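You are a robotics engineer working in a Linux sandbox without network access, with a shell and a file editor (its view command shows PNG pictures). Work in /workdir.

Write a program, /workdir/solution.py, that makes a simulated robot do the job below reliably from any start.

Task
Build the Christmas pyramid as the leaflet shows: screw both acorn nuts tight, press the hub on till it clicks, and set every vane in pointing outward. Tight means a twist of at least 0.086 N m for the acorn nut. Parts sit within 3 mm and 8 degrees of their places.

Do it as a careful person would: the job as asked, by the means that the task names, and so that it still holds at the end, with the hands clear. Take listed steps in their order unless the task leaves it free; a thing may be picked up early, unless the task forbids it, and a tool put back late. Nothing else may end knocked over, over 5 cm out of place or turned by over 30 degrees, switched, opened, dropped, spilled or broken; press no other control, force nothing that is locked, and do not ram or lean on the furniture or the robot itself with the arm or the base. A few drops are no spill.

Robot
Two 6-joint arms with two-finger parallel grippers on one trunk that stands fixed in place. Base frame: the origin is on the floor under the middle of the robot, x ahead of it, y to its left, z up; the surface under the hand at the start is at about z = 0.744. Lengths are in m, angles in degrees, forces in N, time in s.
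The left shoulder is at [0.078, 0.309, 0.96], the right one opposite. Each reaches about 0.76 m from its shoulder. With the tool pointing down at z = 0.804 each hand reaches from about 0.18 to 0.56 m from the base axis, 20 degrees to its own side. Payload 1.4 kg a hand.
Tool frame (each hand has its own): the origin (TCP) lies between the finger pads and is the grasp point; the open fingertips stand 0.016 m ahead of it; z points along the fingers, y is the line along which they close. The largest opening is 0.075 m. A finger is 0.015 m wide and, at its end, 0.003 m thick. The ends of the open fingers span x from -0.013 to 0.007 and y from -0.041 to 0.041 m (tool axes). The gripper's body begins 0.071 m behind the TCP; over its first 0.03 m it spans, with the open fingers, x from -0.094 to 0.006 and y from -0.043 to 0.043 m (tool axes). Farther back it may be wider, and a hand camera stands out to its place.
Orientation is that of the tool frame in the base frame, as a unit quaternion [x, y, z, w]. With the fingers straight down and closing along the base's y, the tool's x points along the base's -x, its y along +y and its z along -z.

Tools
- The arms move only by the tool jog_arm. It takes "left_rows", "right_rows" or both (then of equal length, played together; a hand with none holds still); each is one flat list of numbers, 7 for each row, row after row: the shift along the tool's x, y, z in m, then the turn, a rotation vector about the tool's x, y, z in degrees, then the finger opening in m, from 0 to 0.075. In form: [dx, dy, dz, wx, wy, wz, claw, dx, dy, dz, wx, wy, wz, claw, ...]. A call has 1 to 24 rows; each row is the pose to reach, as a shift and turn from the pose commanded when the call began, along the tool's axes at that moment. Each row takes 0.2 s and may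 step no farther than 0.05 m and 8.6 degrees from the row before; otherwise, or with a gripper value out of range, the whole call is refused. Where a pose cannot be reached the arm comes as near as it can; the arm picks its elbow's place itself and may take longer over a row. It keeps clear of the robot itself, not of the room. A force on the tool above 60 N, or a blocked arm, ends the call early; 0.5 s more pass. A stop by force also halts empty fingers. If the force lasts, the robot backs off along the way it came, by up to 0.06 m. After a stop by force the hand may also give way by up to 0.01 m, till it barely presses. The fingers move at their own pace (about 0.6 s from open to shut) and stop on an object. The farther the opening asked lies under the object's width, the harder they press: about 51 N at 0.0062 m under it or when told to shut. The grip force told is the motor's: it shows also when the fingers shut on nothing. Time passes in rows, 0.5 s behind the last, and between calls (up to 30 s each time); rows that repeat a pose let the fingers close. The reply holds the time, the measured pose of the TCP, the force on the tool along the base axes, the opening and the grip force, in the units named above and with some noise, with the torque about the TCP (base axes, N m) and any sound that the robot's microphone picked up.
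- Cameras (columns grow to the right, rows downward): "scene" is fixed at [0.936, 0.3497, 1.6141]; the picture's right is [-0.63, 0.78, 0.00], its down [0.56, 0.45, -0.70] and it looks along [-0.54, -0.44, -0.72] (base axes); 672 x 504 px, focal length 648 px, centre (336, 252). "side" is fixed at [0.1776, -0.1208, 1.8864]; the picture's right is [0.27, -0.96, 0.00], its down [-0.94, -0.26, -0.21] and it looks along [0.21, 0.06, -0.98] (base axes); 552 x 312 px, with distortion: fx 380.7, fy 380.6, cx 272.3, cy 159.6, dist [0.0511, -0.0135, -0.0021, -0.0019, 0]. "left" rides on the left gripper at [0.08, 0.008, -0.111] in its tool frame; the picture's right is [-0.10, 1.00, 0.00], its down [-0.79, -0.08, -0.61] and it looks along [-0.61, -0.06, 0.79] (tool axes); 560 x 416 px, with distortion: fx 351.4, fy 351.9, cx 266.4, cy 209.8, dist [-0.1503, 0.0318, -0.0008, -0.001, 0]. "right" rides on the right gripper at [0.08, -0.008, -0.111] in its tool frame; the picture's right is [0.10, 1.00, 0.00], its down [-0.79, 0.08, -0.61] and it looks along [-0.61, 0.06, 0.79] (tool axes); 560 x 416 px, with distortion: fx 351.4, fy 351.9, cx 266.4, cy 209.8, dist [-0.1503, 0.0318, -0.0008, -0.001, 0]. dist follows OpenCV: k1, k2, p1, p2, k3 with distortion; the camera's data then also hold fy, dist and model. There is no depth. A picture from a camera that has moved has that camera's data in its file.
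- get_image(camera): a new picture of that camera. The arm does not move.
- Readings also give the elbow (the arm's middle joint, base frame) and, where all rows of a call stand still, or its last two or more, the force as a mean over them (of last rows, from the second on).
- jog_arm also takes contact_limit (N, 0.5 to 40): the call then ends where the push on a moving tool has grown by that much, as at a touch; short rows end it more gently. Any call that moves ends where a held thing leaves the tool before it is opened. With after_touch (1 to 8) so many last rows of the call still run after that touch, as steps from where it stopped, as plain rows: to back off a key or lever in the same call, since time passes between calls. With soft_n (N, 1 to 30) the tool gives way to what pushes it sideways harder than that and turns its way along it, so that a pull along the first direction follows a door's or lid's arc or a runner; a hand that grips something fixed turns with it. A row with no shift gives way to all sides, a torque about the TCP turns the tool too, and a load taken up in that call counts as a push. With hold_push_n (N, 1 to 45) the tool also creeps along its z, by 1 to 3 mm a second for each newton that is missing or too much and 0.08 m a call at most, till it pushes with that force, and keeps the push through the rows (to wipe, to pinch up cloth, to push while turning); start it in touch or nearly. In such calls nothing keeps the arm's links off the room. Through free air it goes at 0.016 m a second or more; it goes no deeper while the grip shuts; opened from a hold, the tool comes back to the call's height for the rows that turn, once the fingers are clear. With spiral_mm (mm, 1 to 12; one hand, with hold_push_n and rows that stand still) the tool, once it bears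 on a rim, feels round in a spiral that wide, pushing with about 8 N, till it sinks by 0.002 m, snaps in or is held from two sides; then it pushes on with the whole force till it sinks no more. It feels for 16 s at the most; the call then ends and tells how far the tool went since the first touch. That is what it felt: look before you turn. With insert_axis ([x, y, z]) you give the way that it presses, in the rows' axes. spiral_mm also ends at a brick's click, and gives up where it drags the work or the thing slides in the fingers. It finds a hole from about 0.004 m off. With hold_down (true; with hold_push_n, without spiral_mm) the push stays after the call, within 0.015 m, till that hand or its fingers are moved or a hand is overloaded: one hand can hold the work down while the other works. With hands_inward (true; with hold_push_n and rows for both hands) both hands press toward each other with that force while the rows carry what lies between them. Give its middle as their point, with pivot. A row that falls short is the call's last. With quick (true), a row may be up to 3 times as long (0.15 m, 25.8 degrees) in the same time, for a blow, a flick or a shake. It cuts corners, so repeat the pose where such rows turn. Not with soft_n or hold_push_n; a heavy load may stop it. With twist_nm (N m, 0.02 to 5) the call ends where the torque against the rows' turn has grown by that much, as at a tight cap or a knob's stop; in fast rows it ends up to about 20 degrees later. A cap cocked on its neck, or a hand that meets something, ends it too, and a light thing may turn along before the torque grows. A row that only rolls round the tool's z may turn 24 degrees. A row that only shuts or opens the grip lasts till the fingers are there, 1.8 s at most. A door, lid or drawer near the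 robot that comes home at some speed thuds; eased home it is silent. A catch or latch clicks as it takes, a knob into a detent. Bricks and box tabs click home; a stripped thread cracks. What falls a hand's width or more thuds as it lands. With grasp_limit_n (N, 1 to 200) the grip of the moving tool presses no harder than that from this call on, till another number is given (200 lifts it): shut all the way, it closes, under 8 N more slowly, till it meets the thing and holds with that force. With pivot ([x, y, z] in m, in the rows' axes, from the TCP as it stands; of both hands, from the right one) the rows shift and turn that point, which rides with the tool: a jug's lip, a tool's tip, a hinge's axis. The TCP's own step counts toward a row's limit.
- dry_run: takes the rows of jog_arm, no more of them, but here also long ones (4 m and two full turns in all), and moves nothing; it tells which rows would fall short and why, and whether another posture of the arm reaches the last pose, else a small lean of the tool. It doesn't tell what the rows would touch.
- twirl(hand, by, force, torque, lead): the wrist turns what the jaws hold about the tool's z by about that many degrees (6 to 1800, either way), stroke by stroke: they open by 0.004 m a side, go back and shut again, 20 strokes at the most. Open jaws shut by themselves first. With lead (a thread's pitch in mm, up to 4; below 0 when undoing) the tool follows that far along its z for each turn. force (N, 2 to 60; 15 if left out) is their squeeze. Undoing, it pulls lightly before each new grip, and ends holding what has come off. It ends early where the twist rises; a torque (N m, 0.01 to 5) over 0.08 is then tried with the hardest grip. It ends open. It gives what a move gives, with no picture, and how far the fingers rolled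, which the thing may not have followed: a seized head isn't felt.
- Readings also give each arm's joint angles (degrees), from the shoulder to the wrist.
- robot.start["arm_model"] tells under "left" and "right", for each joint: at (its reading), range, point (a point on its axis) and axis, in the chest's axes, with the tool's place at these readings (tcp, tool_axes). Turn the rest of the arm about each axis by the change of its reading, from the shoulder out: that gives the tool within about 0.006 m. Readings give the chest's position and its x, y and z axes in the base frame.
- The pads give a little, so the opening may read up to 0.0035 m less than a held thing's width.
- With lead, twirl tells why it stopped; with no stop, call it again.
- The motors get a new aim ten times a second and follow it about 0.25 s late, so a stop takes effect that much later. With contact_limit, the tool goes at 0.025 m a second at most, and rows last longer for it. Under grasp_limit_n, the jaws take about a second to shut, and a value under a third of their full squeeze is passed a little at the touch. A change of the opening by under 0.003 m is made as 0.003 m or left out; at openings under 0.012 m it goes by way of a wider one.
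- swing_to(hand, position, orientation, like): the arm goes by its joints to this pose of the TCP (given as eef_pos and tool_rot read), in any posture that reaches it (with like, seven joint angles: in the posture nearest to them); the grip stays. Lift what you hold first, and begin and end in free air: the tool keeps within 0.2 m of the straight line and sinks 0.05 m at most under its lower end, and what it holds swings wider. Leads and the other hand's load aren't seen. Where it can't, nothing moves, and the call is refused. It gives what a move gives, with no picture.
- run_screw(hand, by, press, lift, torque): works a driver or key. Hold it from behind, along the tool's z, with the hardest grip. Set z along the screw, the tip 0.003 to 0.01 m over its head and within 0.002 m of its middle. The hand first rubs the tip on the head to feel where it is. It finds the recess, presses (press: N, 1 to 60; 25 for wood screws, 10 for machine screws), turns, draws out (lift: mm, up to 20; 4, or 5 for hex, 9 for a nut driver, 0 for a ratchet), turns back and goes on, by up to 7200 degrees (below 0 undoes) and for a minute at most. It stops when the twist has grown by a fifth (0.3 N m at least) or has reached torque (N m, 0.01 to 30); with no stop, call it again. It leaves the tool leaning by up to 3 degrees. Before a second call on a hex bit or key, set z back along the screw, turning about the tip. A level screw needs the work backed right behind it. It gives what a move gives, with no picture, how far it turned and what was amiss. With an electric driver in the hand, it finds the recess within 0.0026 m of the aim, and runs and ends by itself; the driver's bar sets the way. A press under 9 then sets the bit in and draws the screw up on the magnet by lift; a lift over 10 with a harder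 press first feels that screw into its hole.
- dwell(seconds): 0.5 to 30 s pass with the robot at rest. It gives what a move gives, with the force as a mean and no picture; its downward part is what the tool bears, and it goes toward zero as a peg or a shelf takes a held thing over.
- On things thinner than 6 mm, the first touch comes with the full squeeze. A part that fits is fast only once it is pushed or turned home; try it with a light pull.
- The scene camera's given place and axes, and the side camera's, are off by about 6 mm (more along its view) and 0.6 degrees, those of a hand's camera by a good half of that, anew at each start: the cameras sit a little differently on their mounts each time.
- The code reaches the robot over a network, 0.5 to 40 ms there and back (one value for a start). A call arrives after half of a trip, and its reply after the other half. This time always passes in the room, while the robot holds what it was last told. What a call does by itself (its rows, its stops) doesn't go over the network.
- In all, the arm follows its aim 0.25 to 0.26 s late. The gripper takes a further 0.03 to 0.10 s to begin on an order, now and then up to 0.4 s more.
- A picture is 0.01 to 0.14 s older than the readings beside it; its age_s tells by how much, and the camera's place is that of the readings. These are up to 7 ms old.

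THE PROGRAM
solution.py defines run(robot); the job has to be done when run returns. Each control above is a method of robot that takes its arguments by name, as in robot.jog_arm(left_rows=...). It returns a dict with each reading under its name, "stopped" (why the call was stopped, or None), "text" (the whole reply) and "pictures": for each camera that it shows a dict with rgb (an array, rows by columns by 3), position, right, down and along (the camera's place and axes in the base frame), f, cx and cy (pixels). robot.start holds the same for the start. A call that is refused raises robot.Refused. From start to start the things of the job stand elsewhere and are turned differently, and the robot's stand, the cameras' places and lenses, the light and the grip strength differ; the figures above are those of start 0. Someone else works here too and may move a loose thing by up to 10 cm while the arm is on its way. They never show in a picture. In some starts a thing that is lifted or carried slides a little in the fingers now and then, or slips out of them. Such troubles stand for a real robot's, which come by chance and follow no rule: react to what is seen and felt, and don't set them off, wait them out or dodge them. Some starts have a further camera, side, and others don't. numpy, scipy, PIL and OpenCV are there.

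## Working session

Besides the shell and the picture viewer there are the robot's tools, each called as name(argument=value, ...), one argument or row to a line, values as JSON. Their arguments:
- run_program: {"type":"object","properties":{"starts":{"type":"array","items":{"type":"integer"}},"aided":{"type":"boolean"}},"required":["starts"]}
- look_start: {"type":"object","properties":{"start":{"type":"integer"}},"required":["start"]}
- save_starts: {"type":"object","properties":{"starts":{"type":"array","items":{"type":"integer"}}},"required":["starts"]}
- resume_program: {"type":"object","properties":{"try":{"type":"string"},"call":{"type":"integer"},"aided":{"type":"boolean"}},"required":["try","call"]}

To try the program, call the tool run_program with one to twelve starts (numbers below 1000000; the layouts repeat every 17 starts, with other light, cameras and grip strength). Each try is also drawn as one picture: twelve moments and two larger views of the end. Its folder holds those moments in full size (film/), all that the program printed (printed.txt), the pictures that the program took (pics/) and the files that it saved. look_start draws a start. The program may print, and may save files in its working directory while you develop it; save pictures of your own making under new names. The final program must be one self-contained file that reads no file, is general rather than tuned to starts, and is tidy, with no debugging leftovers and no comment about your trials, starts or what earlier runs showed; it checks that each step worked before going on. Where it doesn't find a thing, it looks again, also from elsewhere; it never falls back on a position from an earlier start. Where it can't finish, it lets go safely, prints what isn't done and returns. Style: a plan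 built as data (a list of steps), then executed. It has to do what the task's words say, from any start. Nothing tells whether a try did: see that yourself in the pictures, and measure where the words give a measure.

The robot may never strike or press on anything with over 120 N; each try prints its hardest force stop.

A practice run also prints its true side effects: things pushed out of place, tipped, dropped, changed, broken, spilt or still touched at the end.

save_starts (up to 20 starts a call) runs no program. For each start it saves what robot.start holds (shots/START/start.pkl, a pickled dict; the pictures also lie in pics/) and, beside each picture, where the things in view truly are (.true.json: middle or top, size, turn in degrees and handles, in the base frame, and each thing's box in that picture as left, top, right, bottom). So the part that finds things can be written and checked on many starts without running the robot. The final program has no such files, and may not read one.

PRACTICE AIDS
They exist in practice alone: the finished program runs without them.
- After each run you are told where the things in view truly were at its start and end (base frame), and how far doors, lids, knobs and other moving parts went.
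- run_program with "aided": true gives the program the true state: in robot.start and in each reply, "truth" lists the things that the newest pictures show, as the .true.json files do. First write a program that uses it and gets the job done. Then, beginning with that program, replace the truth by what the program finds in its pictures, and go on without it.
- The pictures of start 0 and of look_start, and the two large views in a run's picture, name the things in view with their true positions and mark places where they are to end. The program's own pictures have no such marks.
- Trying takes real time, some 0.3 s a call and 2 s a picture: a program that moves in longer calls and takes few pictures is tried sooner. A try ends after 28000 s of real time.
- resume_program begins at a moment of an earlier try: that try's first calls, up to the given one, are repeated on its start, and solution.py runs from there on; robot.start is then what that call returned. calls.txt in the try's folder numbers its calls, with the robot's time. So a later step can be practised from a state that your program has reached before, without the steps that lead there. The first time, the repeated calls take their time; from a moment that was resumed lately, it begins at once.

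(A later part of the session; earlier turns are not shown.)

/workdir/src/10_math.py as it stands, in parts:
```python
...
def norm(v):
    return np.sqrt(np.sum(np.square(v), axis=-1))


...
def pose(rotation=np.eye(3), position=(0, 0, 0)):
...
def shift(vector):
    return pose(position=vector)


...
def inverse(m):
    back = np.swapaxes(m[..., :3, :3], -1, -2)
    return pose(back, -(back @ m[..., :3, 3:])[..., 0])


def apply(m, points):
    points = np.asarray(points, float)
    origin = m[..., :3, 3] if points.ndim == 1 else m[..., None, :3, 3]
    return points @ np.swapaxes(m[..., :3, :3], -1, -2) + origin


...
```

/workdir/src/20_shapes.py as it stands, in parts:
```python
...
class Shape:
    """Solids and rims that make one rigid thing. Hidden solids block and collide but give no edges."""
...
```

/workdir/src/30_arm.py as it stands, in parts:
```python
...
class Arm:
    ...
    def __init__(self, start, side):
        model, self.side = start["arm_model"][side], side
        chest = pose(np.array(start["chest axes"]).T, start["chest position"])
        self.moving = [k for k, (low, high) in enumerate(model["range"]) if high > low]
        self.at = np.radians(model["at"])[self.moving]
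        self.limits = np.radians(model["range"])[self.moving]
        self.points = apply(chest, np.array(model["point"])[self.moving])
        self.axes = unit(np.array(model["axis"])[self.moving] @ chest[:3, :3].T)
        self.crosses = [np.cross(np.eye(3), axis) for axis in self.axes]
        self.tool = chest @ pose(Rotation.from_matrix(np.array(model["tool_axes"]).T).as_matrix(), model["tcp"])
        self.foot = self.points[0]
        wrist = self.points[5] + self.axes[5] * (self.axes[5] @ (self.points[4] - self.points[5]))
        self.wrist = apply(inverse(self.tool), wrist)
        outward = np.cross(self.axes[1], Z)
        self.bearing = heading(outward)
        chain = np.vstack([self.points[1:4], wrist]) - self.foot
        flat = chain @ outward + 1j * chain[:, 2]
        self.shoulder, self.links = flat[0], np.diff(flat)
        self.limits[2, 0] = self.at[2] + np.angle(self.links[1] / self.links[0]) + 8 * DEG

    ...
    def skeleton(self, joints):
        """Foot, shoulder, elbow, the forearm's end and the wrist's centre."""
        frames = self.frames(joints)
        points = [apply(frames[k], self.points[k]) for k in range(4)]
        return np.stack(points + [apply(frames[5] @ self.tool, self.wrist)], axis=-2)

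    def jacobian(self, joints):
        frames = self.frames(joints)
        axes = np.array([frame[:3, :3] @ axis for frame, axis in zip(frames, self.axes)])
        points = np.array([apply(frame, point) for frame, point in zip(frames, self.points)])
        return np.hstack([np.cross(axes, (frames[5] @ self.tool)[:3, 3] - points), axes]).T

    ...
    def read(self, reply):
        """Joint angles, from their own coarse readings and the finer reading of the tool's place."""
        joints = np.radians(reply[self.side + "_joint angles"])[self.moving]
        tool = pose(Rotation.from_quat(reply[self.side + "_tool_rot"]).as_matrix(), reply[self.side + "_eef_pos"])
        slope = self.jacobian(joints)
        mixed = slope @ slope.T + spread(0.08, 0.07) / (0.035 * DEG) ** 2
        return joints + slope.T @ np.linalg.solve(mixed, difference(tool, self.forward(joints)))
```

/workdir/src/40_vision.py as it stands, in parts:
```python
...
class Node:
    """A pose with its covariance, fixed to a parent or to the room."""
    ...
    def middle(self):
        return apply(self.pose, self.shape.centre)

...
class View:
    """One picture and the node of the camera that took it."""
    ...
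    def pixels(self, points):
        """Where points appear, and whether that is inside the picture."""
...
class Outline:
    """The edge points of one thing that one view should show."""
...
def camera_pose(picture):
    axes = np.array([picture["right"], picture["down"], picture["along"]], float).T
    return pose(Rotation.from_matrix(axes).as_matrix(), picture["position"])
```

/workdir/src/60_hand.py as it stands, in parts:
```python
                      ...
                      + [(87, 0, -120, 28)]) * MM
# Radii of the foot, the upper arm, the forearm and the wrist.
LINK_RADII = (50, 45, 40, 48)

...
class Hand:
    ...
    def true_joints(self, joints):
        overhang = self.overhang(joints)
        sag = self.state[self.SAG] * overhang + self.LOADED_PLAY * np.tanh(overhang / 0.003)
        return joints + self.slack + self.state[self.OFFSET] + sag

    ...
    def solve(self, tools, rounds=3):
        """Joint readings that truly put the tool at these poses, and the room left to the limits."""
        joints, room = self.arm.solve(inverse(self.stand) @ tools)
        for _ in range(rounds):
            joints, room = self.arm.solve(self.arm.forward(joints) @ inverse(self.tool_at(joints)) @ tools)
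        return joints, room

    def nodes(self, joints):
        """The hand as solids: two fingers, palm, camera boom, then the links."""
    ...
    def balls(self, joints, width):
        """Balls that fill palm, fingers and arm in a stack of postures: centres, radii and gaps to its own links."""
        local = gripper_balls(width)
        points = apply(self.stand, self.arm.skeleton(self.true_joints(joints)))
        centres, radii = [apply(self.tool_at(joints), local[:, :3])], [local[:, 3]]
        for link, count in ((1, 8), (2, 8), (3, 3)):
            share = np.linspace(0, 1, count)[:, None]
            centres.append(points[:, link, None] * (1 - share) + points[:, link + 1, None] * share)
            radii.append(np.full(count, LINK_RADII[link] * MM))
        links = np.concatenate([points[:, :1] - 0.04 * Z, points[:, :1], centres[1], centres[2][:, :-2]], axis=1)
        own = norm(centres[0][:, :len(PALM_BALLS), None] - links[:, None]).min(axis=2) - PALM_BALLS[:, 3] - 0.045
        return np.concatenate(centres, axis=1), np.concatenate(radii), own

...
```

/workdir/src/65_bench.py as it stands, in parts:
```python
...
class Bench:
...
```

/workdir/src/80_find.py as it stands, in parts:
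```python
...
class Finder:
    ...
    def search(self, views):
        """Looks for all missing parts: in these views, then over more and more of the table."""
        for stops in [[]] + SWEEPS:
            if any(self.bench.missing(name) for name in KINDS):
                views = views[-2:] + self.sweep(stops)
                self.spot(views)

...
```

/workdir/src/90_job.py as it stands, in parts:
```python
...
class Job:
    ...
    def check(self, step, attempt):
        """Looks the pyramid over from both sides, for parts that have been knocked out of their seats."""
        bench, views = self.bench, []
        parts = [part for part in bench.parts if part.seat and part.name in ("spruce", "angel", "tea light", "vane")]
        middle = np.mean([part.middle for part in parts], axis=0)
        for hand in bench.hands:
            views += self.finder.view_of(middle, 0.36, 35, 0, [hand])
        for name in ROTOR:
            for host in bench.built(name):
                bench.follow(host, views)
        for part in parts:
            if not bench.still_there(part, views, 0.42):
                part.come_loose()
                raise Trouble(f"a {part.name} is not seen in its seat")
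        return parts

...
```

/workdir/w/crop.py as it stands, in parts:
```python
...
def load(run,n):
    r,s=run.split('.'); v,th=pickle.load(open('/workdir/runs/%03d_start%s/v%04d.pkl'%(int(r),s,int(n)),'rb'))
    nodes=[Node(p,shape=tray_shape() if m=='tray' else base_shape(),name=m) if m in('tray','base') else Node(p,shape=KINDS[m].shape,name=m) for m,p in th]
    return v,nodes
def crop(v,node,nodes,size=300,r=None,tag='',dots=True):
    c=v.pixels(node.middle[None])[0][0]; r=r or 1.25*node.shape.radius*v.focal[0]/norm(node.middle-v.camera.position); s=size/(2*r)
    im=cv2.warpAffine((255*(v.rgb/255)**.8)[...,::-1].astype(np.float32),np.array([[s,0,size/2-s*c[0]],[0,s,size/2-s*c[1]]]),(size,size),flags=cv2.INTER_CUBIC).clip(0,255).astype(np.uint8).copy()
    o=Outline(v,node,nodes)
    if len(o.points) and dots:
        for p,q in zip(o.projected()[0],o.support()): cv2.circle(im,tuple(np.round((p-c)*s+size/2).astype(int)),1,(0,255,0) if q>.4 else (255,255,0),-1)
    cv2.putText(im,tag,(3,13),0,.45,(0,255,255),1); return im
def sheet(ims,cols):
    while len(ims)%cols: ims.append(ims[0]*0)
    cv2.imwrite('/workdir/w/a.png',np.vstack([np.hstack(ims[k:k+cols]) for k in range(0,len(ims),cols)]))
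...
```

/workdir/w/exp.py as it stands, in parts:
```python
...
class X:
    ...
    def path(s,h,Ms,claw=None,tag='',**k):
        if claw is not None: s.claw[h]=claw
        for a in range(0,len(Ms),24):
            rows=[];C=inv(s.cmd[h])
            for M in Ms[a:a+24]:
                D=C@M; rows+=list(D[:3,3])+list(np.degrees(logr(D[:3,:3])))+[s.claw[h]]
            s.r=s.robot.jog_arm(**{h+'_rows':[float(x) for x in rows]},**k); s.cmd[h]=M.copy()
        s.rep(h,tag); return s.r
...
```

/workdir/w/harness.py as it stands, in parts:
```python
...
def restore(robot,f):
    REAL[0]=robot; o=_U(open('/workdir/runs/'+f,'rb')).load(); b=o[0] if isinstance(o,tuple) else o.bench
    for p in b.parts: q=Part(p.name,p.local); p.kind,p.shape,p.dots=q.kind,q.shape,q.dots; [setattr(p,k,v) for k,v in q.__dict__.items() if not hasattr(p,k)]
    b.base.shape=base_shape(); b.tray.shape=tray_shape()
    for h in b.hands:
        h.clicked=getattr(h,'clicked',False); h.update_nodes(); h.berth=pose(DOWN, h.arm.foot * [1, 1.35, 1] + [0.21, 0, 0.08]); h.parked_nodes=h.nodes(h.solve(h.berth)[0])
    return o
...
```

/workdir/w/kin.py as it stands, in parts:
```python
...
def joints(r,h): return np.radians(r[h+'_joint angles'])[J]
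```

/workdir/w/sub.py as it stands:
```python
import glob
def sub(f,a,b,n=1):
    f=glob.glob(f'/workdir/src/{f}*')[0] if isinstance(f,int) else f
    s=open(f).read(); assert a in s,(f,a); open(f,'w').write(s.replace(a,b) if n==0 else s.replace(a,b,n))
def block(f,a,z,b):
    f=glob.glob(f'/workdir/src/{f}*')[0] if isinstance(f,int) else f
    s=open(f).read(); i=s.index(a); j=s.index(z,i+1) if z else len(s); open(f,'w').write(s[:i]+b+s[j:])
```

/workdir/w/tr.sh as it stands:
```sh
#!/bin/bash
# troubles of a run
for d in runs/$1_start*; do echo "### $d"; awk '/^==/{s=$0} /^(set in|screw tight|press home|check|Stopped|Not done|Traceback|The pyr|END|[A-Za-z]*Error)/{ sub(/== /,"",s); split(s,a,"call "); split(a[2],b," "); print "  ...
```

```bash
cd /workdir; w/tr.sh 034 | sed -E 's/set in //; s/runs\/034_//; s/ is not seen in its seat/ NOTSEEN/; s/: the [a-z ]+ (does|cannot|is|NOT|sli)/ \1/' | cut -c1-70 | awk '{printf "%s%s", ($1=="###"?"\n":";"), $0}' | sed -E 's/ +/ /g'
```

```text
### start34; @22 carousel does not go in; @157 carousel does not go in; @273 carousel does not go in; @381 carousel does not go in; @1217 vane does not go in; @1432 The pyramid is built.; @1432 END wall 5166 cpu 336
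### start35; @205 tea light is held; @765 vane does not go in; @1005 vane is held; @1048 vane is held; @1097 vane is not between the fingers; @1106 vane is not between the fingers; @1113 vane is not between the fingers; @1120 vane is not between the fingers; @1120 Not done: vane, check pyramid; @1120 END wall 4928 cpu 395
### start36; @116 angel does not go in; @727 hub is not where it was; @900 vane is held; @1056 vane does not go in; @1169 vane does not go in; @1268 vane is held; @1311 vane does not go in; @1412 vane does not go in; @1479 vane is held; @1479 Not done: vane, check pyramid; @1479 END wall 7199 cpu 592
### start37; @766 The pyramid is built.; @766 END wall 3163 cpu 192
### start39; @18 carousel is not where it was; @134 tea light does not go in; @294 tea light does not go in; @1033 The pyramid is built.; @1033 END wall 3739 cpu 189
### start40; @819 vane does not go in; @1086 vane is held; @1132 vane is held; @1173 vane is held; @1217 vane is held; @1281 vane is not between the fingers; @1291 vane is held; @1291 Not done: vane, set in vane, check pyramid; @1291 END wall 5215 cpu 330
### start42; @83 angel is not where it was; @1035 vane is held; @1072 vane is held; @1134 vane is held; @1176 vane is not between the fingers; @1185 vane is held; @1222 vane is held; @1222 Not done: vane, set in vane, check pyramid; @1222 END wall 4899 cpu 291
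### start43; @110 angel is held; @219 tea light is not where it was; @224 tea light is held; @885 vane is held; @1001 vane does not go in; @1120 vane is held; @1181 vane is held; @1222 vane is held; @1244 vane is held; @1279 vane is held; @1279 Not done: vane, check pyramid; @1279 END wall 5885 cpu 418
### start44; @81 angel does not go in; @117 angel does not go in; @374 nut is held; @415 nut cannot be brought to its seat; @610 nut is held; @672 nut does not go in; @1049 screw tight nut is not between the fingers; @1237 nut: no nut is to be seen; @1268 nut: no nut is to be seen; @1299 nut: no nut is to be seen; @1330 nut: no nut is to be seen; @1361 nut: no nut is to be seen; @1392 nut: no nut is to be seen; @1392 Not done: nut, screw tight nut, set in hub, press home hub, se; @1392 END wall 3952 cpu 340
### start46; @796 vane is not between the fingers; @807 vane is held; @955 vane does not go in; @1072 vane does not go in; @1155 vane does not go in; @1266 vane is held; @1323 vane is not between the fingers; @1334 vane does not go in; @1334 Not done: vane, check pyramid; @1334 END wall 6515 cpu 544
### start47; @169 tea light slipped out of the fingers; @866 The pyramid is built.; @866 END wall 3446 cpu 197
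### start48; @182 tea light is not between the fingers; @364 beam cannot be taken where it lies; @364 beam cannot be taken where it lies; @369 beam cannot be taken where it lies; @375 beam cannot be taken where it lies; @381 beam cannot be taken where it lies; @387 beam cannot be taken where it lies; @387 Not done: beam, set in nut, screw tight nut, set in nut, screw ; @387 END wall 1084 cpu 93
```

```bash
cd /workdir && cat > w/s.sh <<'EOF'
#!/bin/bash
# s.sh RUN START from to : compact log by call number
awk -v a=$3 -v b=$4 '/^==/{split($0,x,"call "); n=x[2]+0} /^  (look|grip|watch|poised|lowered|twist|screw_tight|!!|set_in|carry_out) [0-9]/{n=$2+0} n>=a&&n<=b' runs/$1_start$2/log.txt | awk '/^  sight/{if(p){print;p=0}else p=1;next}{print}' | grep -v "${X:-zzzz}" | sed -E 's/ g [0-9].*//; s/ +/ /g; s/\[ /[/g; s/ \]/]/g; s/(-?0)\.([] ])/0\2/g; s/ wall.*//' | cut -c1-${W:-100}
EOF
chmod +x w/s.sh; w/s.sh 034 34 46 85
```

```text
 grip 47 [-0.9 -0.6 1.2 0 0.1 -0.4] w 12.7
 watch 53 2 angle 80 dist 365
 look 54 l q 0.82 [-0.3 -0.3 -0.1 0 -0.1 0] base [0.5 0.3 -0.1] 
 look 55 r q 0.73 [1.3 2.4 -1. 0.1 0.3 0] base [-0.5 0.3 -0.1] 
 sight carousel q 0.80 773 [0.9 0 0.1 0.1 -0.3 -0.3] 0.82/212 0.78/561
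 poised 61 [-0.5 0.6 -0.5 0.1 0.1 0]
 !! 63 jog_arm ['right hand out of reach, approached as far as the arm can: row 7 (row 7: the arm wo
 !! 64 jog_arm ['right hand out of reach, approached as far as the arm can: row 2 (row 2: the arm wo
 !! 65 jog_arm ['right hand out of reach, approached as far as the arm can: row 1 (row 1: the arm wo
 lowered 65 False [-0.2 -1.1 10.8 0.1 0.1 -0.2] w 12.7
 look 67 l q 0.81 [0 0.1 -0.1 0 0 0] base [1.9 -0.3 -0.1] 
 look 68 r q 0.75 [0.8 0.4 -0.1 0 -0.1 0] base [-1.8 0.4 0] 
 sight carousel q 0.80 772 [-0.3 0 0.4 0 -0.2 0] 0.84/213 0.78/559
 poised 75 [-1. -3. -2.2 -0.7 -0.1 0]
 !! 78 jog_arm ['right hand out of reach, approached as far as the arm can: row 7 (row 7: the arm wo
 lowered 78 False [1. -3.8 19.9 -1.1 -0.6 -0.1] w 12.7
 look 80 l q 0.82 [0 0 0 0 0 0] base [1.7 -0.3 0.1] 
 look 81 r q 0.75 [0 0.3 -0.1 -0.1 0.1 0.1] base [-1.5 0.3 0] 
 sight carousel q 0.82 778 [-0.5 0.1 -0.5 -0.1 -0.8 0] 0.84/214 0.80/564
 !! 82 jog_arm ['right hand out of reach, approached as far as the arm can: row 5 (row 5: the arm wo
```

```bash
cd /workdir && for d in runs/034*; do echo $d $(grep -c "out of reach" $d/log.txt); done | tr '\n' ' '; grep -h "out of reach" runs/034*/log.txt | sed -E "s/.*\(row [0-9]+: //; s/[0-9.]+/N/g" | sort | uniq -c; grep "choose take carousel\|out of reach" runs/034_start34/log.txt | awk '/choose/||c++<4' | cut -c1-200; cat > w/t36.py <<'EOF'
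from crop import *
import re
for d in sorted(glob.glob('/workdir/runs/%s_*'%sys.argv[1])):
    L=open(d+'/log.txt').read(); run=sys.argv[1]+'.'+d.split('start')[-1]; last=-99
    for m in re.finditer(r'!! (\d+) jog_arm \[.(\w+) hand out of reach.*\(row \d+: (.*?)\)',L):
        n=int(m[1]); k=re.search(r'look (\d+) '+m[2][0],L[m.end():])
        if n-last>60 and k:
            last=n
            try: v,N=load(run,k[1])
            except: print(run,n,m[2],m[3]); continue
            b,_=restore(None,d.split('/')[-1]+'/'+os.path.basename(sorted(glob.glob(d+'/ck_*'))[0])); h=b.hands[m[2]=='right']
            print(run,n,m[2],m[3],np.round(h.solve(v.camera.pose@inverse(h.eye))[0]/DEG))
EOF
cd w; python t36.py 034
```

```text
runs/034_start34 153 runs/034_start35 1 runs/034_start36 0 runs/034_start37 0 runs/034_start39 95 runs/034_start40 33 runs/034_start42 0 runs/034_start43 0 runs/034_start44 0 runs/034_start46 0 runs/034_start47 1 runs/034_start48 35      80 the arm would meet the other arm; short by N m and N degrees)', 'the left forearm leant on something, up to N N']
      1 the arm would meet the other arm; short by N m and N degrees)', 'the right forearm leant on something, up to N N']
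    237 the arm would meet the other arm; short by N m and N degrees)']
 choose take carousel R pose 0 grip 0 yaw 45 lean -21 cost 1.1
  !! 63 jog_arm ['right hand out of reach, approached as far as the arm can: row 7 (row 7: the arm would meet the other arm; short by 0.003 m and 0.0 degrees)']
  !! 64 jog_arm ['right hand out of reach, approached as far as the arm can: row 2 (row 2: the arm would meet the other arm; short by 0.004 m and 1.0 degrees)']
  !! 65 jog_arm ['right hand out of reach, approached as far as the arm can: row 1 (row 1: the arm would meet the other arm; short by 0.003 m and 1.0 degrees)']
  !! 78 jog_arm ['right hand out of reach, approached as far as the arm can: row 7 (row 7: the arm would meet the other arm; short by 0.003 m and 0.0 degrees)']
 choose take carousel R pose 0 grip 0 yaw 45 lean -21 cost 1.2
 choose take carousel R pose 0 grip 0 yaw 45 lean -21 cost 1.2
 choose take carousel R pose 0 grip 0 yaw 45 lean -21 cost 1.2
 choose take carousel R pose 0 grip 0 yaw 45 lean -28 cost 1.2
034.34 63 right the arm would meet the other arm; short by 0.003 m and 0.0 degrees [ 35.  30. 100.  48. 110. -86.]
034.34 124 right the arm would meet the other arm; short by 0.004 m and 0.0 degrees [ 35.  31.  99.  49. 111. -85.]
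034.34 194 right the arm would meet the other arm; short by 0.004 m and 0.0 degrees [ 35.  31.  98.  50. 110. -86.]
034.34 258 right the arm would meet the other arm; short by 0.005 m and 1.0 degrees [ 44.  66.  41.  66. 111. -99.]
034.34 329 right the arm would meet the other arm; short by 0.003 m and 0.0 degrees [ 34.  30.  99.  49. 110. -86.]
034.34 403 right the arm would meet the other arm; short by 0.003 m and 0.0 degrees [ 35.  30. 100.  49. 110. -86.]
034.34 467 right the arm would meet the other arm; short by 0.003 m and 0.0 degrees [ 35.  31.  99.  49. 110. -86.]
034.34 1203 left the arm would meet the other arm; short by 0.012 m and 0.0 degrees [ 70.  31.  52.  67. 125.  47.]
034.34 1267 right the arm would meet the other arm; short by 0.004 m and 0.0 degrees [  7.  20.  85.  71.  82. 100.]
034.34 1328 right the arm would meet the other arm; short by 0.007 m and 1.0 degrees [-28.  51.  68.  64.  92. -21.]
034.35 50 right the arm would meet the other arm; short by 0.005 m and 2.0 degrees [ -6.  28.  92.  63.  49. -81.]
034.39 49 right the arm would meet the other arm; short by 0.004 m and 1.0 degrees [  4.  23. 100.  56.  49. -79.]
034.39 147 left the arm would meet the other arm; short by 0.01 m and 1.0 degrees [ 55.  23. 104.  37. 116.  52.]
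034.39 208 right the arm would meet the other arm; short by 0.005 m and 1.0 degrees [ 33.  55.  63.  58.  88. -17.]
034.39 442 left the arm would meet the other arm; short by 0.006 m and 0.0 degrees [ 67.  58.  70.  59. 110. -78.]
034.40 70 right the arm would meet the other arm; short by 0.01 m and 2.0 degrees [  4.  42.  67.  69.  58. -76.]
034.40 246 right the arm would meet the other arm; short by 0.014 m and 0.0 degrees [ 59.  13. 100.  47. 120.  57.]
034.47 44 right the arm would meet the other arm; short by 0.018 m and 6.0 degrees [ -7.  18. 100.  55.  56. -72.]
034.48 60 right the arm would meet the other arm; short by 0.016 m and 6.0 degrees [ -3.  14. 108.  57.  50. -82.]
```

```bash
cd /workdir && grep -H "leant" runs/03[134]*/log.txt | sed -E "s/runs.//; s/.log.txt: *!!//; s/jog_arm.*'the (left|right)/\1/; s/leant on something, up to//" | awk '{k=$1; if(c[k]++<4 ) print}'; grep -c leant runs/034*/log.txt | grep -v :0; cd w; cat > t37.py <<'EOF'
from crop import *
import re
for d in sorted(glob.glob('/workdir/runs/%s_*'%sys.argv[1])):
    L=open(d+'/log.txt').read(); run=sys.argv[1]+'.'+d.split('start')[-1]
    b,_=restore(None,d.split('/')[-1]+'/'+os.path.basename(sorted(glob.glob(d+'/ck_*'))[-1]))
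    for m in re.finditer(r'watch (\d+) 2.*\n(?:.*\n)??  look (\d+) (.).*\n(?:.*\n)??  look (\d+) (.)',L):
        e=L.find('lowered',m.end()); bad='other arm' in L[m.start()-300:e]; lean='leant' in L[m.start()-300:e]
        try: V=[load(run,m[k])[0] for k in(2,4)]
        except: continue
        H=[b.hands[m[k]=='r'] for k in(3,5)]; Q=[h.solve(v.camera.pose@inverse(h.eye))[0] for h,v in zip(H,V)]
        (c0,r0,_),(c1,r1,_)=[h.balls(q[None],w) for h,q,w in zip(H,Q,(.075,.02))]
        D=norm(c0[0][:,None]-c1[0])-r0[:,None]-r1; i,j=np.unravel_index(D.argmin(),D.shape)
        print('BAD' if bad else 'ok','LEAN' if lean else '',run,m[1],m[3],'%.0f'%(D.min()/MM),i,j,'links %.0f'%(D[156:,156:].min()/MM),np.round(Q[0]/DEG) if bad else '')
EOF
python t37.py 034 > a.txt; grep -c . a.txt; grep "BAD\|LEAN" a.txt; grep "^ok" a.txt | sort -k5 -n | head -8
```

```text
034_start34 1354 left forearm  6 N']
034_start34 1357 left forearm  6 N']
034_start34 1358 right forearm  6 N']
034_start34 1359 right forearm  4 N']
034_start39 147 left forearm  7 N']
034_start39 160 left forearm  4 N']
034_start39 163 left forearm  4 N']
034_start39 164 left forearm  4 N']
034_start47 680 left forearm  25 N']
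runs/034_start34/log.txt:5
runs/034_start39/log.txt:81
runs/034_start47/log.txt:1
347
BAD  034.34 53 l 52 174 160 links 52 [ 79.  27.  92.  39. 130.  59.]
BAD  034.34 173 l 51 174 160 links 51 [ 78.  27.  91.  39. 129.  59.]
BAD  034.34 289 l 52 174 160 links 52 [ 78.  27.  91.  39. 130.  59.]
BAD  034.34 397 l 51 174 160 links 51 [ 78.  28.  91.  40. 129.  59.]
BAD  034.34 1203 l 58 149 167 links 91 [ 69.  31.  52.  67. 125.  47.]
BAD  034.34 1240 l 58 149 167 links 88 [ 70.  32.  52.  66. 125.  47.]
BAD  034.34 1286 l 57 149 168 links 83 [ 69.  33.  51.  66. 125.  47.]
BAD  034.34 1316 l 66 155 160 links 72 [ 76.  33.  57.  65. 128.  54.]
BAD LEAN 034.34 1354 l 59 149 167 links 82 [ 70.  34.  50.  66. 125.  47.]
BAD  034.35 50 r 49 75 174 links 128 [ -6.  28.  91.  63.  49. -81.]
BAD  034.39 49 r 53 75 174 links 132 [  4.  23. 100.  57.  49. -80.]
BAD LEAN 034.39 147 l 53 174 167 links 53 [ 55.  23. 104.  38. 116.  52.]
BAD  034.39 435 r 59 75 174 links 112 [  -4.   24.  117.   52.   46. -104.]
BAD  034.40 70 r 51 75 174 links 141 [  5.  42.  67.  69.  58. -76.]
BAD  034.40 246 r 52 83 168 links 93 [ 59.  13. 100.  48. 120.  58.]
BAD  034.47 44 r 60 75 174 links 141 [ -8.  17. 101.  55.  57. -72.]
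ok LEAN 034.47 680 l 52 141 174 links 63 
BAD  034.48 60 r 53 75 174 links 130 [ -3.  15. 108.  57.  50. -82.]
ok LEAN 034.47 680 l 52 141 174 links 63 
ok  034.34 638 l 37 141 23 links 201 
ok  034.43 268 l 37 141 174 links 108 
ok  034.47 795 l 38 75 3 links 109 
ok  034.37 753 l 40 141 174 links 114 
ok  034.39 1020 l 41 141 174 links 111 
ok  034.43 1303 l 41 141 7 links 93 
ok  034.35 701 l 42 141 174 links 116 
```

```bash
cd /workdir && ls runs/034_start39/film; sed -n '147p;290p' runs/034_start39/calls.txt; w/s.sh 034 47 676 682; cd w; python - <<'EOF'
import cv2,glob,numpy as np
F=sorted(glob.glob('/workdir/runs/034_start39/film/*'))
a=cv2.imread(F[2]); print(a.shape)
b=cv2.imread(sorted(glob.glob('/workdir/runs/034_start34/film/*'))[1])
cv2.imwrite('a.png',np.hstack([cv2.resize(x,(720,540)) for x in(a,b)]))
EOF
```

```text
00_0s.png
01_60s.png
02_110s.png
03_209s.png
04_334s.png
05_510s.png
06_744s.png
07_922s.png
08_1135s.png
09_1479s.png
10_1820s.png
11_2147s.png
147 340.8 s jog_arm
290 508.0 s get_image
 !! 680 jog_arm ['the left forearm leant on something, up to 25 N']
 watch 680 2 angle 71 dist 265
 look 681 l q 0.76 [1.5 1.8 0.7 0 -0.2 0.5] base [0 0 -0.2] 
 look 682 r q 0.84 [1.5 0 0.5 0.3 -0.2 0] base [-0.4 -0.3 0] 
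 sight vane q 0.75 214 [-0.6 0.1 1. 0.4 -0.7 1.4] 0.73/149 0.78/65
 follow hub [0.1 0.5 1.8 1. 0 0.6] [0.3 0.7 147.2]
(400, 640, 3)
```

View /workdir/w/a.png

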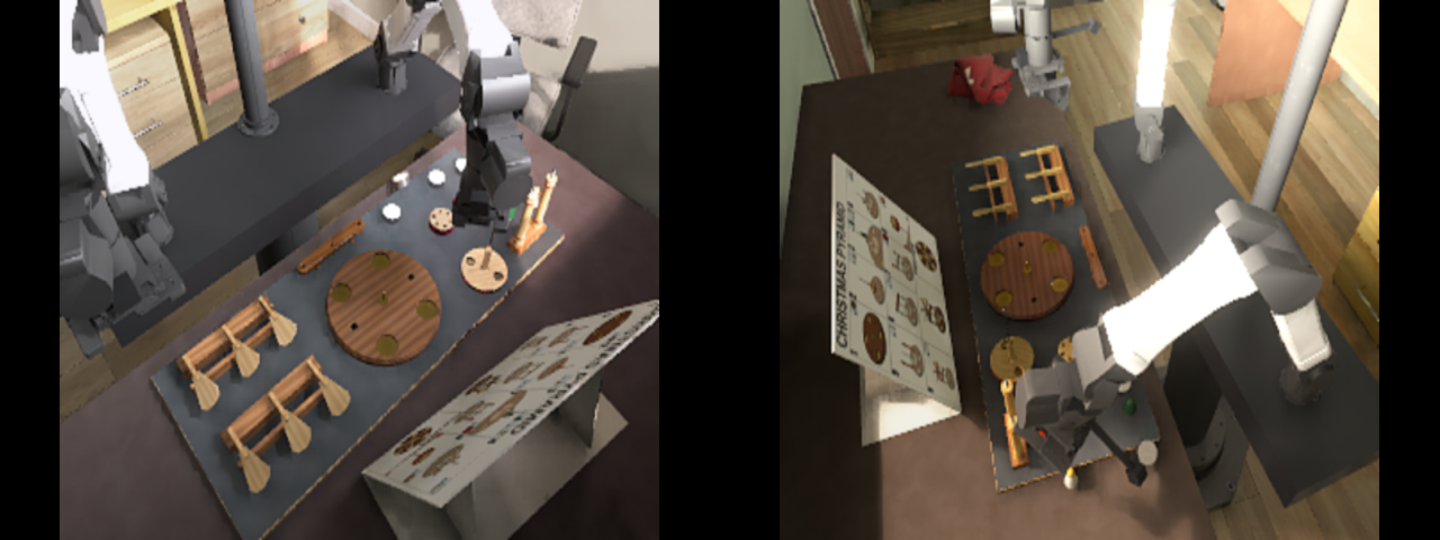

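```bash
cd /workdir/w; cat > t38.py <<'EOF'
from crop import *
d='034_start39'; b,_=restore(None,d+'/ck_294.pkl'); print(os.listdir('/workdir/runs/'+d+'/pics')[:3])
ims=[cv2.resize(cv2.imread('/workdir/runs/%s/film/05_510s.png'%d)[:,50:590],(700,520),interpolation=cv2.INTER_CUBIC)]
V=[load('34.39',n)[0] for n in(148,149)]
Q=[h.solve(v.camera.pose@inverse(h.eye))[0] for h,v in zip(b.hands,V)]
for h,q in zip(b.hands,Q): print(q/DEG,'\n',apply(h.stand,h.arm.skeleton(h.true_joints(q)))/MM)
v=V[0]; nodes=b.hands[1].nodes(Q[1]); im=(255*(v.rgb/255)**.7)[...,::-1].astype(np.uint8).copy()
for n in nodes:
    o=Outline(types.SimpleNamespace(camera=v.camera,focal=v.focal,visible=v.visible,pixels=v.pixels,blockers=[]),n,[])
    for p in v.pixels(apply(n.pose,o.points))[0]: cv2.circle(im,tuple(p.astype(int)),0,(0,255,0),-1)
ims.append(cv2.resize(im,(700,520))); cv2.imwrite('a.png',np.hstack(ims))
EOF
python t38.py
```

```text
['909_right.json', '627_left.png', '162_left.png']
[ 55.58  22.69 104.31  37.6  116.53  52.74] 
 [[  58.91  296.04  925.59]
 [  69.83  279.48  966.6 ]
 [ 125.88  194.69 1210.27]
 [ 256.86    3.72 1110.43]
 [ 269.13  -13.41 1039.51]]
[ 33.43  56.07  61.52  59.1   88.41 -17.61] 
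 [[  76.34 -303.15  922.99]
 [  92.39 -291.93  964.07]
 [ 274.18 -168.72 1110.65]
 [ 477.88  -33.21 1049.21]
 [ 478.42  -33.6   975.27]]
```

View /workdir/w/a.png

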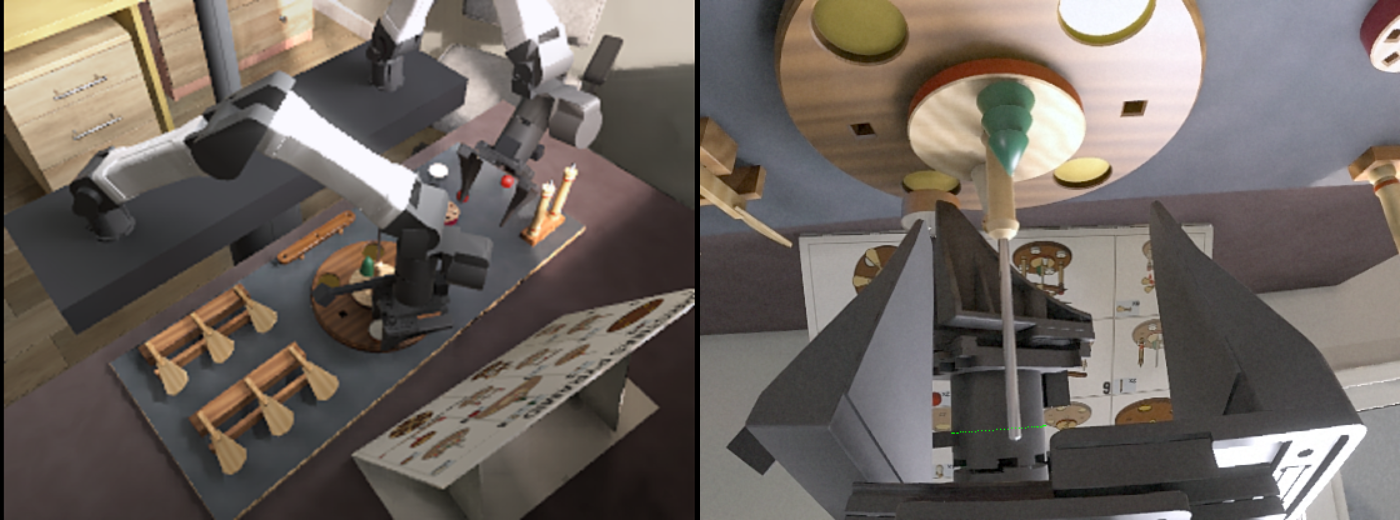

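```bash
cd /workdir/w; python - <<'EOF'
from sub import *
sub(30,"        self.limits[2, 0] =","""        bulge = flat[1] + self.links[1] * 0.238 * np.exp(76j * DEG)
        self.bones = [(0, self.foot), (1, self.points[1]), (2, self.points[2]),
                      (2, self.foot + bulge.real * outward + bulge.imag * Z), (3, self.points[3]), (3, wrist),
                      (3, wrist + 0.072 * self.axes[4] * np.sign(self.axes[4] @ outward))]
        self.limits[2, 0] =""")
block(30,'        """Foot, shoulder, elbow,',"    def jacobian",'''        """Foot, shoulder, elbow, both ends of the forearm, the wrist's centre and the motor that juts out from it."""
        frames = self.frames(joints)
        return np.stack([apply(frames[link], point) for link, point in self.bones], axis=-2)

''')
sub(60,"# Radii of the foot, the upper arm, the forearm and the wrist.\nLINK_RADII = (50, 45, 40, 48)","# Radii of the foot, the upper arm, the elbow, the forearm, the wrist and its motor.\nLINK_RADII = (50, 45, 44, 38, 46, 42)")
sub(60,"((1, 8), (2, 8), (3, 3))","((1, 8), (3, 8), (4, 3), (5, 3))")
EOF
cat > t39.py <<'EOF'
from crop import *
ims=[]
for s,cam in((0,'scene'),(0,'side'),(5,'scene'),(3,'scene')):
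    st_=pickle.load(open(f'/workdir/shots/{s}/start.pkl','rb')); b=Bench(types.SimpleNamespace(start=st_)); p=st_['pictures'][cam]; v=View(p,Node(camera_pose(p)))
    for h in b.hands:
        c,r,_=h.balls(h.joints[None],.075); c=c[0]; node=Node(shift(c[-8]),shape=Shape([box((-1,1),(-1,1),(-1,1))])); R=.23*v.focal[0]/norm(c[-8]-v.camera.position)
        if not v.pixels(c[-1:])[1][0]: continue
        im=crop(v,node,[],340,R,'',False); k=170/R; c0=v.pixels(node.middle[None])[0][0]
        for q,rr,P in zip(v.pixels(c)[0],r,c):
            if rr>.025: cv2.circle(im,tuple(((q-c0)*k+170).astype(int)),int(k*rr*v.focal[0]/apply(inverse(v.camera.pose),P)[2]),(0,255,0),1)
        ims.append(im)
sheet(ims[:4],4)
EOF
python t39.py
```

```text
(no output)
```

View /workdir/w/a.png

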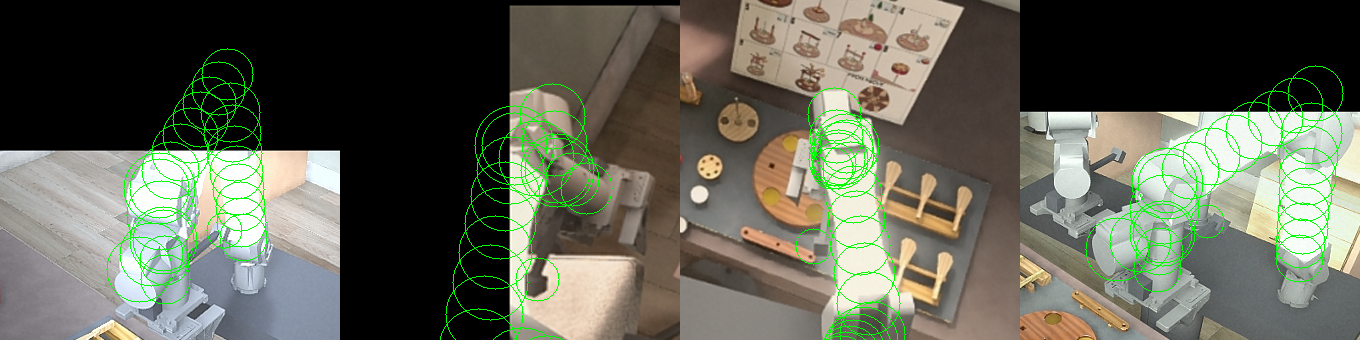

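```bash
cd /workdir; wc -l src/*.py; ls runs | tail -15; cat w/s.sh w/tr.sh; cat w/dbg.py
```

```text
   120 src/10_math.py
   192 src/20_shapes.py
    88 src/30_arm.py
   312 src/40_vision.py
    89 src/50_parts.py
    99 src/55_kinds.py
   287 src/60_hand.py
   153 src/65_bench.py
   232 src/70_plan.py
   218 src/80_find.py
   316 src/85_handle.py
   306 src/90_job.py
  2412 total
034_start48
found0.pkl
found1.pkl
found10.pkl
found11.pkl
found12.pkl
found2.pkl
found3.pkl
found4.pkl
found6.pkl
found7.pkl
found8.pkl
found9.pkl
route1.pkl
route6.pkl
#!/bin/bash
# s.sh RUN START from to : compact log by call number
awk -v a=$3 -v b=$4 '/^==/{split($0,x,"call "); n=x[2]+0} /^  (look|grip|watch|poised|lowered|twist|screw_tight|!!|set_in|carry_out) [0-9]/{n=$2+0} n>=a&&n<=b' runs/$1_start$2/log.txt | awk '/^  sight/{if(p){print;p=0}else p=1;next}{print}' | grep -v "${X:-zzzz}" | sed -E 's/ g [0-9].*//; s/ +/ /g; s/\[ /[/g; s/ \]/]/g; s/(-?0)\.([] ])/0\2/g; s/ wall.*//' | cut -c1-${W:-100}
#!/bin/bash
# troubles of a run
for d in runs/$1_start*; do echo "### $d"; awk '/^==/{s=$0} /^(set in|screw tight|press home|check|Stopped|Not done|Traceback|The pyr|END|[A-Za-z]*Error)/{ sub(/== /,"",s); split(s,a,"call "); split(a[2],b," "); print "  @" b[1], substr($0,1,110)}' $d/log.txt; done
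from harness import *
import harness
T0=time.time(); CUR=[None]
def hooks():
    sys.stdout=open('log.txt','w',buffering=1)
    L=Bench.look
    def look(s,hand):
        b=hand.pose; q0=hand.joints; b0=s.base.pose; su=[p for p in s.parts if p.sure]; v=L(s,hand); v.n=s.robot.n; d=tw(difference(hand.pose,b)); e=tw(difference(s.base.pose,b0))[[0,1,5]]
        print('  look',s.robot.n,hand.side[0],'q %.2f'%v.quality,np.round(d,1),'base',np.round(e,1),'LOOK?' if v.quality<.5 else '',*['DOUBT '+p.name for p in su if not p.sure],*(['creep',np.round((hand.joints-q0)/DEG,2)] if abs(hand.joints-q0).max()>.1*DEG else [])); return v
    Bench.look=look
    M=Bench.measure
    def measure(s,part,views,*a,**k):
        b=part.local; f=M(s,part,views,*a,**k); who=sys._getframe(1).f_code.co_name
        if who!='fitted' and not(who=='still_there' and part.seat is None and(f.quality>.5 or f.count<20)): print('  %s'%who,part.name,'q %.2f'%f.quality,f.count,np.round(tw(difference(part.local,b)),1),*(['%.2f/%d'%(o.support().mean(),len(o.points)) for o in f.outlines] if len(views)>1 else []))
        if who=='pick': snap(s,views[-1])
        return f
    Bench.measure=measure
    F=Bench.follow
    def follow(s,part,views):
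        b=part.local; r=F(s,part,views)
        if part in s.parts: print('  follow',part.name,np.round(tw(difference(part.local,b)),1),np.round(part.local[:3,3]/MM,1))
        for v in views: snap(s,v)
        return r
    Bench.follow=follow
    def wrap(cls,name,before=None,after=None):
        f=getattr(cls,name)
        def g(s,*a,**k):
            if before: before(s,*a,**k)
            r=f(s,*a,**k)
            if after: after(r,s,*a,**k)
            return r
        setattr(cls,name,g)
    kp=lambda b,p:'%s %s tilt %.0f'%(p.name,np.round(apply(inverse(b.kit.pose),p.position)/MM),p.tilt/DEG)
    wrap(Finder,'examine',after=lambda r,s,*a:r[0]>.42 and print('  examine %.2f'%r[0],kp(s.bench,r[1])))
    wrap(Finder,'inspect',lambda s,p,*a:print(' inspect',kp(s.bench,p)),lambda r,s,p,*a:[snap(s.bench,v) for v in r])
    wrap(Finder,'spot',after=lambda r,s,V:[snap(s.bench,v) for v in V])
    def ch(s,p,c):
        who=sys._getframe(2).f_code.co_name; i=np.unravel_index(np.argmin(c),c.shape)
        if who!='pick': print(' choose',who,p.name,'LR'[i[0]],'pose',i[1],'grip',i[2],'yaw',p.kind.yaws[i[3]],'lean',LEANS[i[4]],'cost %.1f'%c.min())
    wrap(Handler,'cheapest',ch)
    wrap(Handler,'squeeze',after=lambda r,s,p,f:st(s.hold.hand,'  grip %d %s'%(s.bench.robot.n,np.round(tw(difference(s.hold.hand.pose,p.pose@s.hold.tool)),1))))
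    wrap(Handler,'poise',after=lambda r,s,t:print('  poised',s.bench.robot.n,np.round(tw(difference(s.hold.hand.held.pose,t@s.hold.hand.held.local)),1)))
    wrap(Handler,'lower',after=lambda r,s,t:st(s.hold.hand,'  lowered %d %s %s'%(s.bench.robot.n,r,np.round(tw(difference(s.hold.hand.pose,t)),1))))
    wrap(Handler,'put_down',lambda s,w:print(' put_down',np.round(apply(inverse(s.bench.kit.pose),w[:3,3])/MM),np.round(w[:3,2],2)))
    def si(r,p,seat,*a):
        d=tw(difference(p.pose,p.home(seat)))
        if norm(d[:3])<25 and(not r or a): print('  sits' if r else '  SITS NOT',np.round(d,1))
    wrap(Part,'sits_in',after=si)
    def fo(r,h,path,free=False,**k):
        who=sys._getframe(2).f_code.co_name
        if who=='twist' or 'twist_nm' in k: st(h,'  %s %d j6 %.1f'%(who,h.robot.n,h.joints[5]/DEG))
    wrap(Hand,'follow',after=fo)
    def step(J,stp,attempt):
        n=J.bench.robot.n; print('==',stp.action,stp.name,'attempt',attempt,'call',n,'t %.0f'%max(h.reply['t'] for h in J.bench.hands),'wall %.0f cpu %.0f'%(time.time()-T0,time.process_time()))
        pickle.dump((J.bench,J.results),open(f'ck_{n}.pkl','wb'))
    for n in('set_in','screw_tight','press_home','check'): wrap(Job,n,step)
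    wrap(Handler,'watch',after=lambda r,s,t:print('  watch',s.bench.robot.n,len(s.watchers),'angle %.0f dist %.0f'%(angle_between(*[s.hold.hand.held.position-h.camera.position for h in s.bench.hands])/DEG,norm(s.hold.hand.held.position-s.watchers[0].camera.position)/MM)))
def full(robot,limit=99):
    hooks(); mp=sol.make_plan; sol.make_plan=lambda:mp()[:limit]
    try: sol.run(Rob(robot))
    except Exception: traceback.print_exc(file=sys.stdout)
    print('END wall %.0f cpu %.0f'%(time.time()-T0,time.process_time()))
def resume(robot,f,limit=99):
    hooks(); b,k=restore(robot,f); J=mkjob(b); J.results=k; J.plan=J.plan[:len(k)+limit]
    try:
        for h in b.hands: h.note(robot.start)
        J.carry_out(); print('undone',J.undone())
    except Exception: traceback.print_exc(file=sys.stdout)
    print('END wall %.0f cpu %.0f'%(time.time()-T0,time.process_time())); return J
```

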